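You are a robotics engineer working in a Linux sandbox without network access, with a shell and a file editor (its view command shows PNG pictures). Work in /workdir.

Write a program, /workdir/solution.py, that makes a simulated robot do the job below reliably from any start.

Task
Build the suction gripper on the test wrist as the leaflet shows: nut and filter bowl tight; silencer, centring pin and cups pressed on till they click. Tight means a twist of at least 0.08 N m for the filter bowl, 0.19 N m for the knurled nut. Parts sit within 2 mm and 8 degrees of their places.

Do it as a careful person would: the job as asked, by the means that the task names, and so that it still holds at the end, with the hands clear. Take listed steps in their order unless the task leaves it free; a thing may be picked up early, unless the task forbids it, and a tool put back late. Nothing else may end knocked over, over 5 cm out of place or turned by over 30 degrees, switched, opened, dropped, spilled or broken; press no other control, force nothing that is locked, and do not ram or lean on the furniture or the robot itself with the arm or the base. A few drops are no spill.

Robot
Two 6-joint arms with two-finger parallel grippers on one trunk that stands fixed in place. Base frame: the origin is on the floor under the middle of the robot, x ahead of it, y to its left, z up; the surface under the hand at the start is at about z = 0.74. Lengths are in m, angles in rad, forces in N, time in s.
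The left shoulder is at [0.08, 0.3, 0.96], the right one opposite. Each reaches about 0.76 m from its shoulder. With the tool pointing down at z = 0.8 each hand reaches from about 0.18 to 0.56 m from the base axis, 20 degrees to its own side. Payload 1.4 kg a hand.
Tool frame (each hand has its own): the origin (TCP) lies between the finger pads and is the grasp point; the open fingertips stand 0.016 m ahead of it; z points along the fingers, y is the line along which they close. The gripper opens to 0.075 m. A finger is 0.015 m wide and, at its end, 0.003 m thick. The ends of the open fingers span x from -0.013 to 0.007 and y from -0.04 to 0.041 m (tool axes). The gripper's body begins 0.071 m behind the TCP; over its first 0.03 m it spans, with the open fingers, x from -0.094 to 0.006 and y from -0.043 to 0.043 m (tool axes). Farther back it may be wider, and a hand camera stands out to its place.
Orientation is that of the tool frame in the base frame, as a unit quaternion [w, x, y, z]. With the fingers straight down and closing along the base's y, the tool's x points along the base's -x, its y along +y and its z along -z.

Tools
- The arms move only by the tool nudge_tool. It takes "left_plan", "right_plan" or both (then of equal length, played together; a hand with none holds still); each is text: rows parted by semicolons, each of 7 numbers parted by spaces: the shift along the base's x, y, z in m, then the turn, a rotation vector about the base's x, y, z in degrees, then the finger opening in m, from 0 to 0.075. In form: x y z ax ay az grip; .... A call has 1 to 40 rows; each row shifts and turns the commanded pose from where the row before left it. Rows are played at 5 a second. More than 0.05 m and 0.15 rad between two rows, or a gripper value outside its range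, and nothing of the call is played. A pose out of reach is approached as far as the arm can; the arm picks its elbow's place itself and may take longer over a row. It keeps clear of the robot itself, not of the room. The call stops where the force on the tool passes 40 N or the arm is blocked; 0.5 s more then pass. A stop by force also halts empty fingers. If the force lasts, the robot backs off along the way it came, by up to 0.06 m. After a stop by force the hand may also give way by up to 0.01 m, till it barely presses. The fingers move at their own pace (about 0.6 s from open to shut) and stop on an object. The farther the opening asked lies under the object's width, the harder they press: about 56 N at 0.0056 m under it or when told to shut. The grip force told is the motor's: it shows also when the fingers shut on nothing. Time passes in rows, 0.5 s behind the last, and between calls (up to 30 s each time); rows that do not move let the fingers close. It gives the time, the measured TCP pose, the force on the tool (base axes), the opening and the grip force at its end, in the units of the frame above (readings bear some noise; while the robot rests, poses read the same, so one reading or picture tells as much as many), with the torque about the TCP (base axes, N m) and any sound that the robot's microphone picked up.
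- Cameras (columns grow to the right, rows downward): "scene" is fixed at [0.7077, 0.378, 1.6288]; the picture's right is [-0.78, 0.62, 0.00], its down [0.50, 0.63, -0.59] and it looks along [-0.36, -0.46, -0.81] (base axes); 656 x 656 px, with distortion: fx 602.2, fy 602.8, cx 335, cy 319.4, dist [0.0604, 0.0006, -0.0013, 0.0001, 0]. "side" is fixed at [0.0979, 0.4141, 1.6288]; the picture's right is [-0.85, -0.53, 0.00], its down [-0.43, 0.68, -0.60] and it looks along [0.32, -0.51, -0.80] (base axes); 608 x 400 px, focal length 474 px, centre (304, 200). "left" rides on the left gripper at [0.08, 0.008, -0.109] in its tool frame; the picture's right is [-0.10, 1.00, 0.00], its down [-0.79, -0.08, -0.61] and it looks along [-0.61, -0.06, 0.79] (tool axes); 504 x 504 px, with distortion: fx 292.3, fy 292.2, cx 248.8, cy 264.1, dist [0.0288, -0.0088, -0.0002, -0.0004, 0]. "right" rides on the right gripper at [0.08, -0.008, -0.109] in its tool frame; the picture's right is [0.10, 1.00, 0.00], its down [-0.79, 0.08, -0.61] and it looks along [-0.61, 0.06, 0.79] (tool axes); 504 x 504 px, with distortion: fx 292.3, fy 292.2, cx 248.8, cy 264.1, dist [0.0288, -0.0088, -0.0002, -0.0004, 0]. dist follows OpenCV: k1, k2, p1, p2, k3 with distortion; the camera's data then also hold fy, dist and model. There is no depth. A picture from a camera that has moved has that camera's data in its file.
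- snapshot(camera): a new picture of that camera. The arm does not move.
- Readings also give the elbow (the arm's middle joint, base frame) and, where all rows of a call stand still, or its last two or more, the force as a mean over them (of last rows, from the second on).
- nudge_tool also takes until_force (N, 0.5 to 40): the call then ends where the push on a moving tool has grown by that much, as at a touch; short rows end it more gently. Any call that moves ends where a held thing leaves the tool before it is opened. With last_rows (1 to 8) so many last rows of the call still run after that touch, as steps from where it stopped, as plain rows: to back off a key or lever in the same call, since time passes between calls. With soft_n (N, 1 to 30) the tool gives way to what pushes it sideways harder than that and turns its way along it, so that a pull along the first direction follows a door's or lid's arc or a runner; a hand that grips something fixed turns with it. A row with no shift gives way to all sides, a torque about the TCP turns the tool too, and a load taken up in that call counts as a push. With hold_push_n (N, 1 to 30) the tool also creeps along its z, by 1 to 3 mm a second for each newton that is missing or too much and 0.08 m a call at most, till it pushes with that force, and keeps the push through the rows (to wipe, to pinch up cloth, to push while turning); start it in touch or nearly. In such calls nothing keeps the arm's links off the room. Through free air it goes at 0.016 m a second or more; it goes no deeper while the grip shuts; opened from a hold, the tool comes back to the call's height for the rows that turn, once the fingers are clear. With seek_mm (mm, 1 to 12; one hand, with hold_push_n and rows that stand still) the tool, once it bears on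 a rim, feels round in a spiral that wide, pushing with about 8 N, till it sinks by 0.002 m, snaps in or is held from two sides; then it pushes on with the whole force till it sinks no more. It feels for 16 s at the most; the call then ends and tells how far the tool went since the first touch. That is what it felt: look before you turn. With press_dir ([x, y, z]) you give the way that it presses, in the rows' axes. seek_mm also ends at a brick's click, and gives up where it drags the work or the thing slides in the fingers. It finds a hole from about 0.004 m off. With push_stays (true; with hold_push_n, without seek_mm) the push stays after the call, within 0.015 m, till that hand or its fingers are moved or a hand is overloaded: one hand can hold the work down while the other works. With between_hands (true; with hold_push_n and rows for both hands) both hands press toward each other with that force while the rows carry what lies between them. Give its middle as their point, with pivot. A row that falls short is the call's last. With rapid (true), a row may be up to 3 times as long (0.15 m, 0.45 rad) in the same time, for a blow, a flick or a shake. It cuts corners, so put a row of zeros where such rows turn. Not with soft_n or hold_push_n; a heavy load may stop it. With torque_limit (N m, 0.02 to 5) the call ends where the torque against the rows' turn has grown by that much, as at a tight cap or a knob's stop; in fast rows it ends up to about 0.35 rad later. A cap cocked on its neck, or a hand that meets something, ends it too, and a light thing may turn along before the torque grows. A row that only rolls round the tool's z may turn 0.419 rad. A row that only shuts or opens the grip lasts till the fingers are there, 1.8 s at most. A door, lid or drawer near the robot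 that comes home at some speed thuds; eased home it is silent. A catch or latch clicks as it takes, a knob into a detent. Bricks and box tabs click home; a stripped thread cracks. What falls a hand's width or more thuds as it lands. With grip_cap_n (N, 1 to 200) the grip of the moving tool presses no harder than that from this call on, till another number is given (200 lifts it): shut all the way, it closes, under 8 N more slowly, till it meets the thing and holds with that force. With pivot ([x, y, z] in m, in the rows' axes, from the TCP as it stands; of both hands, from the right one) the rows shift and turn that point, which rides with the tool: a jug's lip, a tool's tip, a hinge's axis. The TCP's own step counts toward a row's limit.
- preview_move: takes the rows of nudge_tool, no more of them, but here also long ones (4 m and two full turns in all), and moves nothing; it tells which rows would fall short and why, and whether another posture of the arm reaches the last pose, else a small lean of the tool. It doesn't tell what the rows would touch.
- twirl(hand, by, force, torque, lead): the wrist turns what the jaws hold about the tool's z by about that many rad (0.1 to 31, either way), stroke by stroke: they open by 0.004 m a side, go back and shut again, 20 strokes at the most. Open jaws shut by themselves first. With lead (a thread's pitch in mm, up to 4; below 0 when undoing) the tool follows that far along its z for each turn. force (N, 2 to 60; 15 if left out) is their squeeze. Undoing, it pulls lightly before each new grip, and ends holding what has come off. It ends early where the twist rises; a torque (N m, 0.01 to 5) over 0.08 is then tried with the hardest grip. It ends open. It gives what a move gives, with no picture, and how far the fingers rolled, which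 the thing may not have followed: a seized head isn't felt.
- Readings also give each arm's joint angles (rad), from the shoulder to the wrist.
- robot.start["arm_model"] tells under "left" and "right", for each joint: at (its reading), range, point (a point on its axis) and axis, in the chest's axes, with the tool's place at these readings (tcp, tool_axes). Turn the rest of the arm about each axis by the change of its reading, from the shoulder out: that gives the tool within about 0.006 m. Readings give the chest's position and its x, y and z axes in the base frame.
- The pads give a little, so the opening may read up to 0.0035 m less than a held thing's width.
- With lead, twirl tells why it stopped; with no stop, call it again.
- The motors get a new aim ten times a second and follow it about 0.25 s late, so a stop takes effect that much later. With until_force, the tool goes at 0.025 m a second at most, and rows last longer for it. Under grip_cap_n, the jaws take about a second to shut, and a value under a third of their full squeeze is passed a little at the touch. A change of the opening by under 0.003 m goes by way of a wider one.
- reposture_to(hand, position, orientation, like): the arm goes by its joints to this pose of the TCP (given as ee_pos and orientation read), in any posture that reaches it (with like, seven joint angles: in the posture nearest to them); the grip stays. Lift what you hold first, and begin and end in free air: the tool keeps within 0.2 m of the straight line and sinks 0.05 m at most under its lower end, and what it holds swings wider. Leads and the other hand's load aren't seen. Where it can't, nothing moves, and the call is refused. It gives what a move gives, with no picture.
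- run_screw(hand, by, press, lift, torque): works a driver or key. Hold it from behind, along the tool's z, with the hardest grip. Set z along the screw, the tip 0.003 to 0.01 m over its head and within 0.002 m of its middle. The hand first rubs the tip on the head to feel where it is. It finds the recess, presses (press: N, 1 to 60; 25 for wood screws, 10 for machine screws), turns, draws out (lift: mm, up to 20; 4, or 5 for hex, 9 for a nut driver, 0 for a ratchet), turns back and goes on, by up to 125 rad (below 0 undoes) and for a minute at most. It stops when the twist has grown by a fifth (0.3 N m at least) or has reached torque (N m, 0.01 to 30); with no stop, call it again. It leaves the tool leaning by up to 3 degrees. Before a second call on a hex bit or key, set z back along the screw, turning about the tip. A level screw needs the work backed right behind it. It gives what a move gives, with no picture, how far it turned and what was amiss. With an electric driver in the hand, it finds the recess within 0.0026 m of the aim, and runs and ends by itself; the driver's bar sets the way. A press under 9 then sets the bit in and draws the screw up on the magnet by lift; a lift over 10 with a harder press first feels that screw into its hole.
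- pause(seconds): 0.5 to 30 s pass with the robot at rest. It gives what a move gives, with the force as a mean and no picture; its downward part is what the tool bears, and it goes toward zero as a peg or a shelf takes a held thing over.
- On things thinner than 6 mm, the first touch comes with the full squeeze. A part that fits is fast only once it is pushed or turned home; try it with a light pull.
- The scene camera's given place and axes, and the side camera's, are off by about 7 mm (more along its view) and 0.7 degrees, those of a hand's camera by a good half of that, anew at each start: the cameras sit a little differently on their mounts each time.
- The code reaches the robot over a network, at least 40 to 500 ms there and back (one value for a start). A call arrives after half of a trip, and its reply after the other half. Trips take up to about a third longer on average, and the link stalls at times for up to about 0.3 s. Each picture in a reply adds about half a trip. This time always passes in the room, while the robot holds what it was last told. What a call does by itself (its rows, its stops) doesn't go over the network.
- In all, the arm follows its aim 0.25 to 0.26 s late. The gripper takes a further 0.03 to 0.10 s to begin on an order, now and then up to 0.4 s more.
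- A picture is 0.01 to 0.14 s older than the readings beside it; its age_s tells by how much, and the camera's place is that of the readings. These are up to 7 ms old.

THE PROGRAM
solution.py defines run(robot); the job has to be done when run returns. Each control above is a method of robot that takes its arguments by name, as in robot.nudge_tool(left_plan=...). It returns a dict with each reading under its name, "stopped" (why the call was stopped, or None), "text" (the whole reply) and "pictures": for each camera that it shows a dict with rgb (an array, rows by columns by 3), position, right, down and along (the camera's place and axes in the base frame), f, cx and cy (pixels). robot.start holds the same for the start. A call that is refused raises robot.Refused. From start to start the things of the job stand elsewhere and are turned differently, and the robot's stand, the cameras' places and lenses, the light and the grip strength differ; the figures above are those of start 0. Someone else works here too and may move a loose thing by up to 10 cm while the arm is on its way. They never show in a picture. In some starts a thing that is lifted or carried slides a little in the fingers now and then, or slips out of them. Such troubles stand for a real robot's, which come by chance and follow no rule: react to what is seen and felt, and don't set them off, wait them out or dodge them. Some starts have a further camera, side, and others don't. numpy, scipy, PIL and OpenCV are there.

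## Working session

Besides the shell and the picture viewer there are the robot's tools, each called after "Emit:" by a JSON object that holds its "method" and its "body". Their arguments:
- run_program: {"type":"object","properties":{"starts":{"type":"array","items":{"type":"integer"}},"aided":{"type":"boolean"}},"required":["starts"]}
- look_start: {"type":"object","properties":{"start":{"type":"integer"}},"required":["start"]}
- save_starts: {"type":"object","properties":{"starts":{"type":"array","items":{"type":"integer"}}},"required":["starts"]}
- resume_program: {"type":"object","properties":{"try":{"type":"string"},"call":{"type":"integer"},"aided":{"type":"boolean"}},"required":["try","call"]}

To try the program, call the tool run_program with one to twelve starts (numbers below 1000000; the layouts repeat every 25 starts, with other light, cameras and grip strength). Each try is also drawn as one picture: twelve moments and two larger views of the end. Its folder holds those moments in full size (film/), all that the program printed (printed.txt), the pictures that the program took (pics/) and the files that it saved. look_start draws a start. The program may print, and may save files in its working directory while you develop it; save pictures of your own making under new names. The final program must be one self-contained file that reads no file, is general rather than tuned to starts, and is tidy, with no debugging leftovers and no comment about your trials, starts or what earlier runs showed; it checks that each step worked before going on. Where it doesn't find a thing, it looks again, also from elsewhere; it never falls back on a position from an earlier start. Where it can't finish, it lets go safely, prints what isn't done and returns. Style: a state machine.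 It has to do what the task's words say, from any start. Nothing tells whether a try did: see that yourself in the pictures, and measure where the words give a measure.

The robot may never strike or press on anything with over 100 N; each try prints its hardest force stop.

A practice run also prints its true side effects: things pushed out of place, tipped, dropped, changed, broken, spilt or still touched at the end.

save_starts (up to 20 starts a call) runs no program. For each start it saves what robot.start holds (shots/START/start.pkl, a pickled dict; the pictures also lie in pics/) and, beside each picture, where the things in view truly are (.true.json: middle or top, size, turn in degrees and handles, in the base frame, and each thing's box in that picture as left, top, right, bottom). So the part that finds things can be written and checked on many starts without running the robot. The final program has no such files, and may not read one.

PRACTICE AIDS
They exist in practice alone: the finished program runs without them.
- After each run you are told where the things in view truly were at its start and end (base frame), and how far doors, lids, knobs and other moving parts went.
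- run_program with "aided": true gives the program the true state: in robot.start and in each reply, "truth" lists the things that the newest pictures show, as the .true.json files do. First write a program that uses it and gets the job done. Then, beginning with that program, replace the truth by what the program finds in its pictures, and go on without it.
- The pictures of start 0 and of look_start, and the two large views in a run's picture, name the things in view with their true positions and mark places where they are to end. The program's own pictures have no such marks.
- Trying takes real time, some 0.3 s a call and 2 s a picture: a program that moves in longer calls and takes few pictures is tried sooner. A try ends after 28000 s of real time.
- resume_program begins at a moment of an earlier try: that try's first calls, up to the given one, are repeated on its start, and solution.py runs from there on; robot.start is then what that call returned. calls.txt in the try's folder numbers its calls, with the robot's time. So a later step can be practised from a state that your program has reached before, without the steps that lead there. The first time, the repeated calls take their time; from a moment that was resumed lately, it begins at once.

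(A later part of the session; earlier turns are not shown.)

```bash
cd /workdir && cat src/25_parts.py src/30_picture.py
```

```text
# ---------------------------------------------------------------- the parts, the fixtures and the hand

MAT = 1.2
SQUARE = np.array([(1, 1), (-1, 1), (-1, -1), (1, -1)])
STEM_PLACES = 25.46 * SQUARE
COUPLING_PINS = [(-20, 0), (14, 0)]
EJECTOR_PINS = [(0, -12), (0, 12)]
FILTER_PLACE, NOZZLE_PLACE, DOWEL_PLACE = (-56, 0), (56, 0), (0, -20)


def wrist_shape(foot):
    shape = Shape().outline(SQUARE * 49.75, 8).outline(SQUARE * 49.75, foot, 0.5).prism(SQUARE * 49.75, 0, 8)
    for corner in SQUARE * 44.25:
        shape.turned([(4.1, 8, 0), (4.1, 11.7)], corner)
    shape.turned([(35, 8), (35, 14.3), (35, 22.4), (35, 46.1)]).turned([(31.4, 46.1, 0), (31.4, 55)])
    return shape.turned([(3.92, 55), (3.92, 112), (3.92, 140.5)]).turned([(2.82, 55), (2.82, 63)], DOWEL_PLACE)


def rack_shape(foot):
    shape = Shape().outline(SQUARE * (98.7, 16.7), 16).prism(SQUARE * (98.7, 16.7), 0, 16)
    shape.outline(SQUARE * (112.5, 16.7), 3.8).prism(SQUARE * (112.5, 16.7), 0, 3.8)
    for k in range(-2, 3):
        shape.ring(4.5, 16, (40 * k, 0))
    return shape


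def coupling_shape(foot):
    shape = Shape().turned([(27.8, foot), (27.8, 12)]).ring(4, 12).ring(3, 12, DOWEL_PLACE)
    for place in COUPLING_PINS:
        shape.turned([(3, 12), (3, 19)], place)
    return shape


def ejector_shape(foot):
    outline = rounded_box(72, 18, 7.9)
    shape = Shape().outline(outline, 22).outline(outline, foot, 0.5).prism(outline, 0, 22)
    shape.ring(3.9, 22).ring(5.9, 22, NOZZLE_PLACE)
    for place in COUPLING_PINS:
        shape.ring(2.95, 22, place)
    for place in EJECTOR_PINS:
        shape.turned([(2.5, 22), (2.5, 29)], place)
    return shape.turned([(11, 22), (11, 27.5), (2.75, 27.5), (2.75, 43.8)], FILTER_PLACE)


def cross_shape(foot, height, bore):
    arc = np.linspace(-np.pi / 4, 3 * np.pi / 4, 11)
    arm = np.vstack([(21.1, 6.96), np.c_[np.cos(arc), np.sin(arc)] * 10 + STEM_PLACES[0], (6.96, 21.1)])
    arms = [arm @ rotation(UP * k * np.pi / 2)[:2, :2].T for k in range(4)]
    shape = Shape().outline(np.vstack(arms), height).outline(np.vstack(arms), foot, 0.5).ring(4, height)
    shape.prism(np.vstack([arm[[0, -1]] for arm in arms]), 0, height)
    for arm, place in zip(arms, STEM_PLACES):
        shape.prism(arm[[0, 1, 3, 5, 7, 9, 11, 12]], 0, height).ring(bore, height, place)
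    return shape


def manifold_shape(foot):
    return cross_shape(foot, 12, 4.9).ring(2.5, 12, EJECTOR_PINS[0]).ring(2.5, 12, EJECTOR_PINS[1])


def round_shape(profile, bore=None):
    def build(foot):
        shape = Shape().turned([(profile[0][0], foot)] + profile)
        return shape.ring(*bore) if bore else shape
    return build


class Kind:
    """A sort of part: its model, where the pads take it (width, heights) and after what turn it looks the same."""

    def __init__(self, name, build, width=0, heights=(), period=0.0, count=1, square=0.0):
        self.name, self.period, self.count, self.square = name, period, count, square
        self.standing, self.shape = build(MAT).done(), build(0).done()
        self.width, self.heights = width * MM, np.array(heights) * MM


WRIST = Kind("test wrist", wrist_shape, period=2 * np.pi)
RACK = Kind("rack", rack_shape, period=np.pi)
COUPLING = Kind("coupling", coupling_shape, 56, [2.5], 2 * np.pi)
EJECTOR = Kind("ejector body", ejector_shape, 36, [6], 2 * np.pi, square=np.pi)
MANIFOLD = Kind("manifold", manifold_shape, 42.2, [2.5], np.pi, square=np.pi / 2)
KEEPER = Kind("keeper plate", lambda foot: cross_shape(foot, 8, 6), 42.2, [1.8], np.pi / 2, square=np.pi / 2)
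ELEMENT = Kind("filter element", round_shape([(7.5, 20)], (2.9, 20)), 15, [6])
CARTRIDGE = Kind("nozzle cartridge", round_shape([(5.4, 25, 0), (5.7, 25), (5.7, 29.4)]), 11.4, [19])
BOWL = Kind("filter bowl", round_shape([(14.3, 32.7)]), 28.6, [14])
SILENCER = Kind("silencer", round_shape([(9.65, 27.9)]), 19.3, [11])
STEM = Kind("cup stem", round_shape([(4.6, 10.5, 0), (7.8, 10.5, 0.5), (7.8, 13.6), (5.95, 13.6, 0), (5.95, 35),
                                     (3.46, 35, 0), (3.46, 44.3)]), 12, [21], count=4)
NUT = Kind("knurled nut", round_shape([(8.5, 10.8, 0), (12, 10.8), (12, 22)], (4, 22)), 24, [10])
PIN = Kind("centring pin", round_shape([(7.4, 12.2), (3, 12.2, 0), (3, 20.4, 0), (0.9, 24)]), 14.8, [2.5])
CUP = Kind("suction cup", round_shape([(8, 9.1, 0), (13, 12.4), (9.7, 16, 0), (13.85, 22.4)]), 27, [8], count=4)
PARTS = [COUPLING, EJECTOR, ELEMENT, CARTRIDGE, BOWL, SILENCER, MANIFOLD, STEM, KEEPER, NUT, CUP, PIN]

FINGER_Z = np.array([16, 12, 7, 1, -6, -14, -24, -36, -48, -60])
FINGER_FAR = np.array([-4.4, -8.2, -12.7, -17.9, -22.3, -27.5, -33.8, -41.7, -50, -58])
FINGER_NEAR = np.interp(FINGER_Z, [0, 16], [8.3, 6.1])
FINGER_THICK = np.array([2.6, 3, 3.3, 3.6, 4.7, 6.2, 10.5, 15.5, 20.5, 27])


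@functools.lru_cache(64)
def hand_shape(opening, camera=True):
    """The gripper in the tool frame, for an opening in mm."""
    shape = Shape()
    far, near = np.c_[FINGER_FAR, 0 * FINGER_Z, FINGER_Z], np.c_[FINGER_NEAR, FINGER_THICK, FINGER_Z]
    corners = np.stack([far, far + near * (0, 1, 0), near, near * (1, 0, 1)], 1)
    for side in (-1, 1):
        outline = (np.vstack([far[7::-1], near[0] * (1, 0, 1), near[:9]]) + (0, opening / 2, 0)) * (1, side, 1)
        for a, b in zip(outline, outline[1:]):
            shape.line(a, b, pitch=1.5)
        for rows in ([0, 3, 5], [5, 9]):
            shape.lump((corners[rows].reshape(-1, 3) + (0, opening / 2, 0)) * (1, side, 1))
    shape.prism(SQUARE * (14, 54) + (-5, 0), -75, -58).prism(SQUARE * (51, 44) + (-44, 0), -190, -70)
    if camera:
        shape.prism(SQUARE * (21, 20) + (86, 0), -138, -100).prism(SQUARE * (35, 12) + (35, 0), -130, -104)
    return shape.done()
# ---------------------------------------------------------------- pictures and model fitting

class Picture:
    """One camera picture. Points are given in the camera's frame: right, down, along."""

    def __init__(self, data):
        self.rgb = np.asarray(data["rgb"])
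        self.pose = frame(data["position"], Rotation.from_matrix(
            np.array([data["right"], data["down"], data["along"]], float).T).as_matrix())
        self.focal = np.array([data["f"], data.get("fy", data["f"])], float)
        self.centre = np.array([data["cx"], data["cy"]], float) - PIXEL_ORIGIN
        self.dist = np.array(data.get("dist", np.zeros(5)), float)
        self.extent = np.array(self.rgb.shape[1::-1])
        light = np.log(self.rgb.astype(np.float32) + 25)
        grey = light.mean(2, keepdims=True)
        self.tones = cv2.GaussianBlur(grey + 2.0 * (light - grey), (0, 0), 0.6)

    def project(self, points):
        depth = np.maximum(points[..., 2], 1e-3)
        x, y = np.clip(points[..., 0] / depth, -1.6, 1.6), np.clip(points[..., 1] / depth, -1.6, 1.6)
        k1, k2, p1, p2, k3 = self.dist
        r2 = x * x + y * y
        gain = 1 + r2 * (k1 + r2 * (k2 + r2 * k3))
        return np.stack([x * gain + 2 * p1 * x * y + p2 * (r2 + 2 * x * x),
                         y * gain + p1 * (r2 + 2 * y * y) + 2 * p2 * x * y], -1) * self.focal + self.centre

    def rays(self, pixels):
        matrix = np.array([[self.focal[0], 0, self.centre[0]], [0, self.focal[1], self.centre[1]], [0, 0, 1]])
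        flat = cv2.undistortPoints(np.array(pixels, float).reshape(-1, 1, 2), matrix, self.dist).reshape(-1, 2)
        return unit(np.c_[flat, np.ones(len(flat))])

    def shows(self, points, border=3):
        pixels = self.project(points)
        return (points[..., 2] > 0.02) & (pixels > border).all(-1) & (pixels < self.extent - 1 - border).all(-1)

    def sample(self, pixels, image=None):
        pixels = pixels.astype(np.float32)
        return cv2.remap(self.tones if image is None else image, pixels[..., 0], pixels[..., 1],
                         cv2.INTER_CUBIC, borderMode=cv2.BORDER_REPLICATE)

    def contrast(self, pixels, normals, offsets):
        """How fast the colour changes across each edge point, at evenly spaced offsets along its normal."""
        pitch = offsets[1] - offsets[0]
        offsets = np.r_[offsets[0] - pitch, offsets, offsets[-1] + pitch]
        line = pixels[:, None] + offsets[None, :, None] * normals[:, None]
        along = normals[:, None, ::-1] * (1, -1)
        tones = sum(self.sample(line + k * along) for k in (-1, 0, 1)) / 3
        return np.linalg.norm(tones[:, 2:] - tones[:, :-2], axis=2) / (2 * pitch)


def visible_edges(picture, pose, bodies, screens=()):
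    """Edge points of bodies (shape, pose in the model) that show with the model at pose in the camera.

    screens are further bodies (shape, pose in the camera) that may stand in the way.
    """
    eye = inverse(pose)[:3, 3]
    rows = []
    for shape, place in bodies:
        points, tangents, weights = shape.outline_from(apply(inverse(place), eye))
        rows.append(np.c_[apply(place, points), tangents @ place[:3, :3].T, weights])
    rows = np.vstack(rows)
    keep = (rows[:, 6] > 0) & picture.shows(apply(pose, rows[:, :3]))
    covers = [(shape, place, -0.15 * MM) for shape, place in bodies]
    covers += [(shape, inverse(pose) @ place, 0.8 * MM) for shape, place in screens]
    for shape, place, margin in covers:
        back = inverse(place)
        keep[keep] = ~shape.hides(apply(back, eye), apply(back, rows[keep, :3]), margin)
    return rows[:, :3], rows[:, 3:6], rows[:, 6] * keep


def edge_pixels(picture, pose, points, tangents):
    pixels = picture.project(apply(pose, points))
    along = unit(picture.project(apply(pose, points + 0.1 * MM * tangents)) - pixels)
    return pixels, along[:, ::-1] * (1, -1)


def nearest_edges(picture, pixels, normals, width):
    """Offset of the likeliest colour edge near each pixel, and how far it can be trusted (0 to 1)."""
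    offsets = np.arange(-np.ceil(2.5 * width + 1), np.ceil(2.5 * width + 1) + 0.1, 0.5)
    contrast = picture.contrast(pixels, normals, offsets)
    inner = contrast[:, 1:-1]
    peak = (inner >= contrast[:, :-2]) & (inner > contrast[:, 2:])
    strength = inner ** 2 / (inner ** 2 + FAINT_EDGE ** 2)
    score = peak * strength * inner ** 0.3 * np.exp(-0.5 * (offsets[1:-1] / (1.3 * width)) ** 2)
    best, row = score.argmax(1), np.arange(len(pixels))
    before, here, after = (contrast[row, best + k] for k in range(3))
    fraction = np.clip((before - after) / np.minimum(2 * (before - 2 * here + after), -1e-9), -0.5, 0.5)
    return offsets[best + 1] + 0.5 * fraction, (peak * strength)[row, best]


def edge_maps(picture):
    """For each of eight directions, how much each pixel looks like an edge with that normal."""
    if not hasattr(picture, "maps"):
        gx, gy = (cv2.Sobel(picture.tones, cv2.CV_32F, *order) / 8 for order in ((1, 0), (0, 1)))
        xx, xy, yy = (gx * gx).sum(2), (gx * gy).sum(2), (gy * gy).sum(2)
        norm = xx + yy + FAINT_EDGE ** 2
        picture.maps = [cv2.GaussianBlur(np.maximum((xx - yy) * np.cos(a) + 2 * xy * np.sin(a), -0.3 * norm) / norm,
                                         (0, 0), 0.8).astype(np.float32) for a in np.arange(8) * np.pi / 4]
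    return picture.maps


def shift_scores(picture, pixels, normals, weights, reach):
    """How well the edge points fit the picture for each whole shift of up to reach pixels."""
    maps = edge_maps(picture)
    scores = np.zeros((2 * reach + 1, 2 * reach + 1), np.float32)
    bins = np.round(np.arctan2(normals[:, 1], normals[:, 0]) * 8 / np.pi).astype(int) % 8
    for (u, v), k, weight in zip(np.round(pixels).astype(int) - reach, bins, weights):
        patch = maps[k][max(v, 0):v + 2 * reach + 1, max(u, 0):u + 2 * reach + 1]
        scores[max(-v, 0):, max(-u, 0):][:patch.shape[0], :patch.shape[1]] += np.float32(weight) * patch
    return scores / max(weights.sum(), 1e-9)


def pixel_rates(picture, pose, points):
    """How the pixels of the model's points move with a small step of the model: (n, 2, 6)."""
    seen = apply(pose, points)
    pixels = picture.project(seen)
    rates = np.stack([picture.project(seen + 1e-5 * axis) - pixels for axis in pose[:3, :3].T], -1) / 1e-5
    return np.concatenate([rates, np.cross(points[:, None], rates)], -1)


class Fit:
    """A model's pose in a camera, refined on the picture's edges from a guess of known covariance."""

    def __init__(self, picture, bodies, guess, covariance, screens=(), start=None, widths=(2.5, 1.5, 1.0, 0.7)):
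        prior = np.linalg.inv(covariance)
        self.pose = guess if start is None else start
        self.info, self.covariance = np.zeros((6, 6)), covariance
        self.support, self.count = 0.0, 0.0
        for width in widths:
            points, tangents, weights = visible_edges(picture, self.pose, bodies, screens)
            points, tangents, weights = (a[weights > 0] for a in (points, tangents, weights))
            if len(points) < 8:
                break
            pixels, normals = edge_pixels(picture, self.pose, points, tangents)
            offsets, trust = nearest_edges(picture, pixels, normals, width)
            rates = np.einsum("ni,nij->nj", normals, pixel_rates(picture, self.pose, points))
            pull = step_between(self.pose, guess)
            step = np.zeros(6)
            for _ in range(5):
                agree = 1 / (1 + ((offsets - rates @ step) / (0.7 * width)) ** 2) ** 1.5
                weight = weights * trust * agree / max(EDGE_NOISE, width) ** 2
                self.info = rates.T @ (weight[:, None] * rates)
                step = np.linalg.solve(self.info + prior, rates.T @ (weight * offsets) + prior @ pull)
            self.pose = nudged(self.pose, step)
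            self.covariance = np.linalg.inv(self.info + prior)
            self.count = weights.sum()
            self.support = (weights * trust * agree).sum() / self.count
        miss = step_between(self.pose, guess)
        self.surprise = miss @ prior @ miss


def likely_starts(picture, bodies, guess, covariance, screens=(), most=2):
    """Poses near the guess at which the model's edges, shifted as a whole, best meet the picture's."""
    points, tangents, weights = visible_edges(picture, guess, bodies, screens)
    points, tangents, weights = (a[weights > 0] for a in (points, tangents, weights))
    if len(points) < 8:
        return [guess]
    rate = np.average(pixel_rates(picture, guess, points), axis=0, weights=weights)
    blur = rate @ covariance @ rate.T + 0.5 * np.eye(2)
    reach = int(np.clip(3.5 * np.sqrt(blur.diagonal().max()), 3, 60))
    scores = shift_scores(picture, *edge_pixels(picture, guess, points, tangents), weights, reach)
    shifts = np.stack(np.meshgrid(*[np.arange(-reach, reach + 1)] * 2), -1)
    scores = scores - 0.008 * np.einsum("...i,ij,...j", shifts, np.linalg.inv(blur), shifts).astype(np.float32)
    peaks = np.flatnonzero(scores == cv2.dilate(scores, np.ones((5, 5))))
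    peaks = peaks[np.argsort(-scores.flat[peaks])[:most]]
    return [nudged(guess, covariance @ rate.T @ np.linalg.solve(blur, shifts.reshape(-1, 2)[k])) for k in peaks]


def find(picture, bodies, guess, covariance, screens=(), most=2, widths=(2.5, 1.5, 1.0, 0.7)):
    fits = [Fit(picture, bodies, guess, covariance, screens, start, widths)
            for start in likely_starts(picture, bodies, guess, covariance, screens, most)]
    return max(fits, key=lambda fit: fit.support - 0.002 * fit.surprise)
```

```bash
cd /workdir && cat src/40_kinematics.py src/50_world.py src/60_arm.py
```

```text
# ---------------------------------------------------------------- kinematics

REAL_JOINTS = [0, 1, 3, 4, 5, 6]
MIDDLE = np.array([0, 0, 0, 0, np.pi / 2, 0])


def turn_about(axis, angles):
    """Rotation matrices about x (0), y (1) or z (2), one for each angle."""
    matrix = np.zeros(np.shape(angles) + (3, 3))
    a, b = (axis + 1) % 3, (axis + 2) % 3
    matrix[..., axis, axis] = 1
    matrix[..., a, a] = matrix[..., b, b] = np.cos(angles)
    matrix[..., b, a] = np.sin(angles)
    matrix[..., a, b] = -matrix[..., b, a]
    return matrix


class Chain:
    """An arm's geometry: a swivel, three pitch joints, a side swing and a roll. All methods take batches."""

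    def __init__(self, start, side):
        model = start["arm_model"][side]
        chest = frame(start["chest position"], np.array(start["chest axes"], float).T)
        mirror = np.sign(-model["axis"][0][2]) ** np.array([1, 0, 0, 0, 1, 1])
        at = (np.array(model["at"])[REAL_JOINTS] - MIDDLE) * mirror + MIDDLE
        points = apply(chest, np.array(model["point"])[REAL_JOINTS])
        axes = unit(np.array(model["axis"])[REAL_JOINTS] @ chest[:3, :3].T)
        tool = chest @ frame(model["tcp"], np.array(model["tool_axes"]).T)
        self.limits = np.sort((np.array(model["range"])[REAL_JOINTS].T - MIDDLE) * mirror + MIDDLE, axis=0).T
        self.root = np.r_[points[0, :2], points[1, 2]]
        self.offset = np.linalg.norm(points[1] - self.root)
        wrist = points[4] + axes[4] * ((points[5] - points[4]) @ axes[4])
        links = np.diff(np.vstack([points[1:4], wrist]), axis=0)
        self.lengths = np.linalg.norm(links, axis=1)
        level = links @ turn_about(2, -at[0])
        self.bends = wrap(np.arctan2(level[:, 0], level[:, 2]) - np.cumsum(at[1:4])) * (1, 1, 0)
        self.wrist = apply(inverse(tool), wrist) * (1, 0, 1)

    def forward(self, joints):
        """Tool pose, and a point on and the direction of each joint's axis."""
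        swivel = turn_about(2, -joints[..., 0])
        pitches = np.cumsum(joints[..., 1:4], -1) + self.bends
        points = [np.broadcast_to(self.root, swivel[..., 0].shape), self.root + self.offset * swivel[..., 0]]
        for k, length in enumerate(self.lengths):
            pitch = pitches[..., k, None]
            points.append(points[-1] + length * (np.sin(pitch) * swivel[..., 0] + np.cos(pitch) * UP))
        pitched = swivel @ turn_about(1, pitches[..., 2])
        axes = pitched @ turn_about(0, np.pi / 2 - joints[..., 4]) @ turn_about(2, -joints[..., 5])
        pose = np.zeros(axes.shape[:-2] + (4, 4))
        pose[..., :3, :3], pose[..., :3, 3], pose[..., 3, 3] = axes, points[-1] - axes @ self.wrist, 1
        directions = [-swivel[..., 2]] + [swivel[..., 1]] * 3 + [-pitched[..., 0], -axes[..., 2]]
        return pose, np.stack(points + points[-1:], -2), np.stack(directions, -2)

    def pose(self, joints):
        return self.forward(joints)[0]

    def rates(self, joints, point=None):
        """Shift of the point (the TCP if none) and turn of the tool for each joint, in base axes: (6, 6)."""
        pose, points, directions = self.forward(joints)
        return np.c_[np.cross(directions, (pose[:3, 3] if point is None else point) - points), directions].T

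    def solve(self, pose):
        """Joints for a tool pose, and the room (rad) that they leave to their limits and to a straight elbow."""
        axes = pose[..., :3, :3]
        wrist = pose[..., :3, 3] + axes @ self.wrist - self.root
        swivel = -np.arctan2(wrist[..., 1], wrist[..., 0])
        axes = turn_about(2, swivel) @ axes
        swing = np.arccos(np.clip(-axes[..., 1, 2], -1, 1))
        pitch = np.arctan2(axes[..., 0, 2], axes[..., 2, 2]) % (2 * np.pi)
        roll = np.arctan2(-(rest := np.swapaxes(turn_about(1, pitch) @ turn_about(0, np.pi / 2 - swing), -1, -2)
                            @ axes)[..., 1, 0], rest[..., 0, 0])
        upper, lower, last = self.lengths
        out = np.hypot(wrist[..., 0], wrist[..., 1]) - self.offset - last * np.sin(pitch)
        up = wrist[..., 2] - last * np.cos(pitch)
        stretch = (out ** 2 + up ** 2 - upper ** 2 - lower ** 2) / (2 * upper * lower)
        bend = np.arccos(np.clip(stretch, -1, 1))
        shoulder = np.arctan2(out, up) - np.arctan2(lower * np.sin(bend), upper + lower * np.cos(bend))
        sums = np.stack([shoulder, shoulder + bend, pitch], -1) - self.bends
        joints = np.concatenate([swivel[..., None], np.diff(sums, prepend=0), np.stack([swing, roll], -1)], -1)
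        room = np.minimum(joints - self.limits[:, 0], self.limits[:, 1] - joints).min(-1)
        return joints, np.minimum(room, 0.5 * (bend - 0.3) - np.maximum(stretch - 1, 0))
# ---------------------------------------------------------------- the world model

FIT_FLOOR = spread(0.12, 0.15)
ON_TABLE = (0.3, 0.15)


class World:
    """One Kalman filter over the errors of both arms, of their cameras and of every known thing's pose."""

    def __init__(self):
        self.covariance = np.zeros((0, 0))
        self.nodes = []
        self.table = Body(self, None, None, frame(UP * TABLE), spread((0, 0, 2), 0))

    def join(self, node, covariance):
        node.states = slice(len(self.covariance), len(self.covariance) + len(covariance))
        self.covariance = block_diag(self.covariance, covariance)
        self.nodes.append(node)

    def things(self):
        return [node for node in self.nodes if getattr(node, "kind", None) and node.known]

    def relation(self, body, viewer):
        """The body's pose as seen from the viewer, and how the filter's states move it."""
        pose = body.pose
        return inverse(viewer.pose) @ pose, adjoint(inverse(pose)) @ (body.rates() - viewer.rates())

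    def expect(self, body, viewer):
        pose, rates = self.relation(body, viewer)
        return pose, rates @ self.covariance @ rates.T + FIT_FLOOR

    def learn(self, body, viewer, fit):
        """Takes in a fit that began from what expect gave."""
        pose, rates = self.relation(body, viewer)
        before = rates @ self.covariance @ rates.T + FIT_FLOOR
        gain = self.covariance @ rates.T @ np.linalg.inv(before)
        self.correct(gain @ step_between(pose, fit.pose), gain @ (before - fit.covariance) @ gain.T)

    def measure(self, rates, miss, noise):
        """Takes in that some mix of the states is off by miss."""
        gain = self.covariance @ rates.T @ np.linalg.inv(rates @ self.covariance @ rates.T + noise)
        self.correct(gain @ miss, gain @ rates @ self.covariance)

    def correct(self, step, certainty):
        self.covariance = self.covariance - (certainty + certainty.T) / 2
        for node in self.nodes:
            node.correct(step[node.states])

    def transform(self, node, rates, noise):
        """Makes the node's errors a mix of the present states, plus fresh noise."""
        self.covariance[node.states] = rates @ self.covariance
        self.covariance[:, node.states] = self.covariance @ rates.T
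        self.covariance[node.states, node.states] += noise

    def own(self, node):
        return np.eye(len(self.covariance))[node.states]


class Body:
    """A frame that rides on a parent: the table, a hand or the test wrist."""

    def __init__(self, world, kind, parent, local, covariance):
        self.world, self.kind, self.parent, self.local = world, kind, parent, local
        self.known, self.fitted = True, False
        world.join(self, covariance)

    @property
    def pose(self):
        return self.parent.pose @ self.local if self.parent else self.local

    @property
    def shape(self):
        standing = self.parent is self.world.table and lean_of(self.local) < 0.3
        return self.kind.standing if standing else self.kind.shape

    def rates(self):
        rates = self.parent.rates() if self.parent else np.zeros((6, len(self.world.covariance)))
        rates[:, self.states] += adjoint(self.pose)
        return rates

    def correct(self, step):
        self.local = nudged(self.local, step)

    def hand_over(self, parent, noise):
        """From now on the body rides on another parent."""
        self.local, rates = self.world.relation(self, parent)
        self.parent = parent
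        self.world.transform(self, rates, noise)

    def put(self, parent, local, covariance):
        """Forgets what was known of the body's pose."""
        self.parent, self.local, self.known = parent, local, True
        self.world.transform(self, 0 * self.world.own(self), covariance)

    def doubt(self, noise):
        self.world.covariance[self.states, self.states] += noise


class Hand:
    """The true tool frame. Each joint lies off its reading by an offset, a slack that changes as it moves, play
    that trails its last motion or follows the hand's weight, and sag."""

    SLACK = np.array([0.12, 0.1, 0.1, 0.15, 0.15, 0.15]) * DEG
    DOUBT = np.array([[0.8, 0.8, 1.2, 1.5, 1.8, 2.0], SLACK / DEG, [0.07, 0.03, 0.03, 0.08, 0.1, 0.1],
                      [0, 0, 0, 0.2, 0.15, 0], [0, 0.6, 0.5, 0.3, 0.2, 0]]) * DEG
    USUAL = np.array([[0] * 6, [0] * 6, [-0.2, 0, 0, 0, -0.07, -0.08], [0, 0, 0, 0.15, 0.15, 0], [0] * 6]) * DEG
    PLAY = 0.007

    def __init__(self, world, chain, joints):
        self.world, self.chain, self.joints = world, chain, joints
        self.errors, self.play = self.USUAL.copy(), np.zeros(6)
        world.join(self, np.diag(self.DOUBT.ravel() ** 2))
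        self.correct(np.zeros(self.errors.size))

    def causes(self, joints, play):
        pose, points, directions = self.chain.forward(joints)
        levers = -np.cross(directions, apply(pose, (-0.04, 0, -0.1)) - points)[:, 2]
        return np.array([np.ones(6), np.ones(6), play, np.tanh(levers / 0.01), levers / (1, 0.4, 0.3, 0.1, 0.1, 1)])

    def play_after(self, joints):
        return np.clip(self.play + 2 * (joints - self.joints) / self.PLAY, -1, 1)

    def bend(self, joints):
        """How far the joints will lie off their readings once they have gone straight to these."""
        return (self.causes(joints, self.play_after(joints)) * self.errors).sum(0)

    def pose_at(self, joints):
        return self.chain.pose(joints + self.bend(joints))

    def joints_for(self, pose):
        exact = self.chain.solve(pose)[0]
        return exact - self.bend(exact - self.bend(exact))

    def move(self, joints):
        keep = np.ones(self.errors.shape)
        keep[1] = np.exp(-np.abs(joints - self.joints).sum() / 1.5 - np.minimum(np.abs(joints - self.joints), 0.01) * 10)
        noise = np.zeros(self.errors.shape)
        noise[1] = (1 - keep[1] ** 2) * self.SLACK ** 2
        self.world.transform(self, keep.reshape(-1, 1) * self.world.own(self), np.diag(noise.ravel()))
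        self.play, self.joints, self.errors = self.play_after(joints), joints, self.errors * keep
        self.pose = self.pose_at(joints)

    def rates(self):
        twists = self.chain.rates(self.joints + self.bend(self.joints), np.zeros(3))
        rates = np.zeros((6, len(self.world.covariance)))
        rates[:, self.states] = np.hstack([twists * cause for cause in self.causes(self.joints, self.play)])
        return rates

    def correct(self, step):
        self.errors = self.errors + step.reshape(self.errors.shape)
        self.pose = self.pose_at(self.joints)
# ---------------------------------------------------------------- driving an arm

WIDE_OPEN = 0.075
STIFFNESS = np.array([80.0, 80.0, 80.0, 10.0, 10.0, 10.0])
FRICTION_LEAD = np.array([[-0.008, -0.028, -0.018, -0.02, -0.015, -0.015], [0.008, 0.022, 0.012, 0.02, 0.015, 0.015]])
JOINT_JUMP = np.array([0.004, 0.004, 0.004, 0.004, 0.004, 0.004])


def read_pose(reply, side):
    w, x, y, z = reply[side + "_orientation"]
    return frame(reply[side + "_ee_pos"], Rotation.from_quat([x, y, z, w]).as_matrix())


def base_step(pose, other):
    """Shift and turn from one pose to the other, in base axes."""
    return np.r_[other[:3, 3] - pose[:3, 3], rotation_vector(other[:3, :3] @ pose[:3, :3].T)]


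def eased(rows):
    return (1 - np.cos(np.pi * np.arange(1, rows + 1) / rows)) / 4 + np.arange(1, rows + 1) / rows / 2


class Arm:
    """Plays joint paths. The aim runs ahead of each moving joint by what its friction takes."""

    def __init__(self, robot, world, side):
        self.robot, self.side, self.chain = robot, side, Chain(robot.start, side)
        tool = read_pose(robot.start, side)
        self.aim = self.chain.solve(tool)[0]
        self.hand = Hand(world, self.chain, self.aim)
        self.mount = inverse(tool) @ Picture(robot.start["pictures"][side]).pose
        self.camera = Body(world, None, self.hand, self.mount, spread((2.2, 2.2, 4), 0.22))
        self.lead = FRICTION_LEAD.copy()
        self.grip, self.load = WIDE_OPEN, None
        self.read(robot.start)

    @property
    def joints(self):
        return self.hand.joints

    @property
    def shape(self):
        return hand_shape(round(self.opening / MM, 1), camera=False)

    def read(self, reply):
        self.reply, self.opening = reply, reply[self.side + "_opening"]
        self.hand.move(self.chain.solve(read_pose(reply, self.side))[0])
        return reply

    def picture(self):
        picture = Picture(self.robot.snapshot(camera=self.side)["pictures"][self.side])
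        self.hand.move(self.chain.solve(picture.pose @ inverse(self.mount))[0])
        return picture

    def play(self, aims, grips=None, **options):
        """Sends the aims as rows, in as many calls as it takes."""
        rows, last = [], self.aim
        for aim, grip in zip(aims, np.broadcast_to(self.grip if grips is None else grips, len(aims))):
            step = base_step(self.chain.pose(last), self.chain.pose(aim))
            parts = int(max(np.linalg.norm(step[:3]) / 0.048, np.linalg.norm(step[3:]) / 0.145)
                        / (3 if options.get("rapid") else 1)) + 1
            rows += [np.r_[step[:3] / parts, step[3:] / parts / DEG, grip]] * parts
            last, self.grip = aim, grip
        self.aim = last
        for first in range(0, len(rows), 40):
            plan = "; ".join(" ".join(f"{value:.7f}" for value in row) for row in rows[first:first + 40])
            if self.read(self.robot.nudge_tool(**{self.side + "_plan": plan}, **options))["stopped"]:
                self.aim = self.joints
                break
        return self.reply

    def leading(self, path):
        """The aims that make the joints follow a path of readings."""
        aims, last, lead = [], self.joints, np.clip(self.aim - self.joints, *self.lead)
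        for joints in path:
            lead = np.where(np.abs(joints - last) < 2e-5, lead, np.where(joints > last, self.lead[1], self.lead[0]))
            aims.append(joints + lead)
            last = joints
        return aims

    def follow(self, path, **options):
        before = np.vstack([self.joints, path])[-4:][0]
        self.play(self.leading(path), **options)
        lag = self.aim - self.joints
        for way, sign in enumerate((-1, 1)):
            ran = (sign * (self.joints - before) > 0.006) & (np.abs(lag - FRICTION_LEAD[way]) < 0.025)
            self.lead[way] += 0.6 * ran * (lag - self.lead[way])
        return self.reply

    def legs(self, stations, speed=1.0):
        """Rows of joints that pass the stations, slowing at each."""
        path, last = [], self.joints
        for station in stations:
            poses = self.chain.pose(np.linspace(last, station, 5))
            steps = np.array([base_step(a, b) for a, b in zip(poses, poses[1:])])
            length = max(np.linalg.norm(steps[:, :3], axis=1).sum() / 0.034,
                         np.linalg.norm(steps[:, 3:], axis=1).sum() / 0.105, np.abs(station - last).max() / 0.13)
            path += list(last + eased(int(length / speed) + 2)[:, None] * (station - last))
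            last = station
        return path

    def line(self, pose, pace=0.012, start=None):
        """Rows of joints that take the tool straight to the pose."""
        start = self.hand.pose if start is None else start
        step = base_step(start, pose)
        rows = int(max(np.linalg.norm(step[:3]) / pace, np.linalg.norm(step[3:]) / (5 * pace))) + 2
        poses = np.array([frame(start[:3, 3] + s * step[:3], rotation(s * step[3:]) @ start[:3, :3])
                          for s in eased(rows)])
        exact = self.chain.solve(poses)[0]
        first = self.joints - self.chain.solve(self.hand.pose)[0]
        return list(exact + first + eased(rows)[:, None] * (self.hand.joints_for(pose) - exact[-1] - first))

    def miss(self, pose, point):
        """Shift of a point of the tool and turn that are still needed to reach the pose, in base axes."""
        return np.r_[apply(pose, point) - apply(self.hand.pose, point), base_step(self.hand.pose, pose)[3:]]

    def trim(self, pose, point, allowed, tries=5):
        """Brings a point of the tool to its place within the allowed errors, with as few joints as will do it."""
        for _ in range(tries):
            miss = self.miss(pose, point) / allowed
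            if np.abs(miss).max() < 1:
                return True
            rates = self.chain.rates(self.joints, apply(self.hand.pose, point)) / allowed[:, None]
            choices = []
            for used in itertools.product((0, 1), repeat=6):
                step = np.linalg.lstsq(rates * used, miss, rcond=1e-6)[0]
                scatter = np.where(np.abs(step) < JOINT_JUMP, 0.7, 0.35) * JOINT_JUMP * used
                choices.append((((miss - rates @ step) ** 2).sum() + ((rates * scatter) ** 2).sum(), step * used))
            step = min(choices[1:], key=lambda choice: choice[0])[1]
            target = self.joints + step - (self.hand.bend(self.joints + step + self.hand.PLAY * np.sign(step) / 2)
                                           - self.hand.bend(self.joints)) * (step != 0)
            stuck = (np.sign(self.aim - self.joints) == np.sign(step))
            aim = np.where(step > 0, target + self.lead[1], target + self.lead[0])
            aim = np.where(stuck & (np.sign(step) * (self.aim + step - aim) > 0), self.aim + step, aim)
            self.play([np.where(step != 0, aim, self.joints + self.lead.mean(0))] * 2)
        return np.abs(self.miss(pose, point) / allowed).max() < 1

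    def set_grip(self, opening, **options):
        return self.play([self.aim], opening, **options)
```

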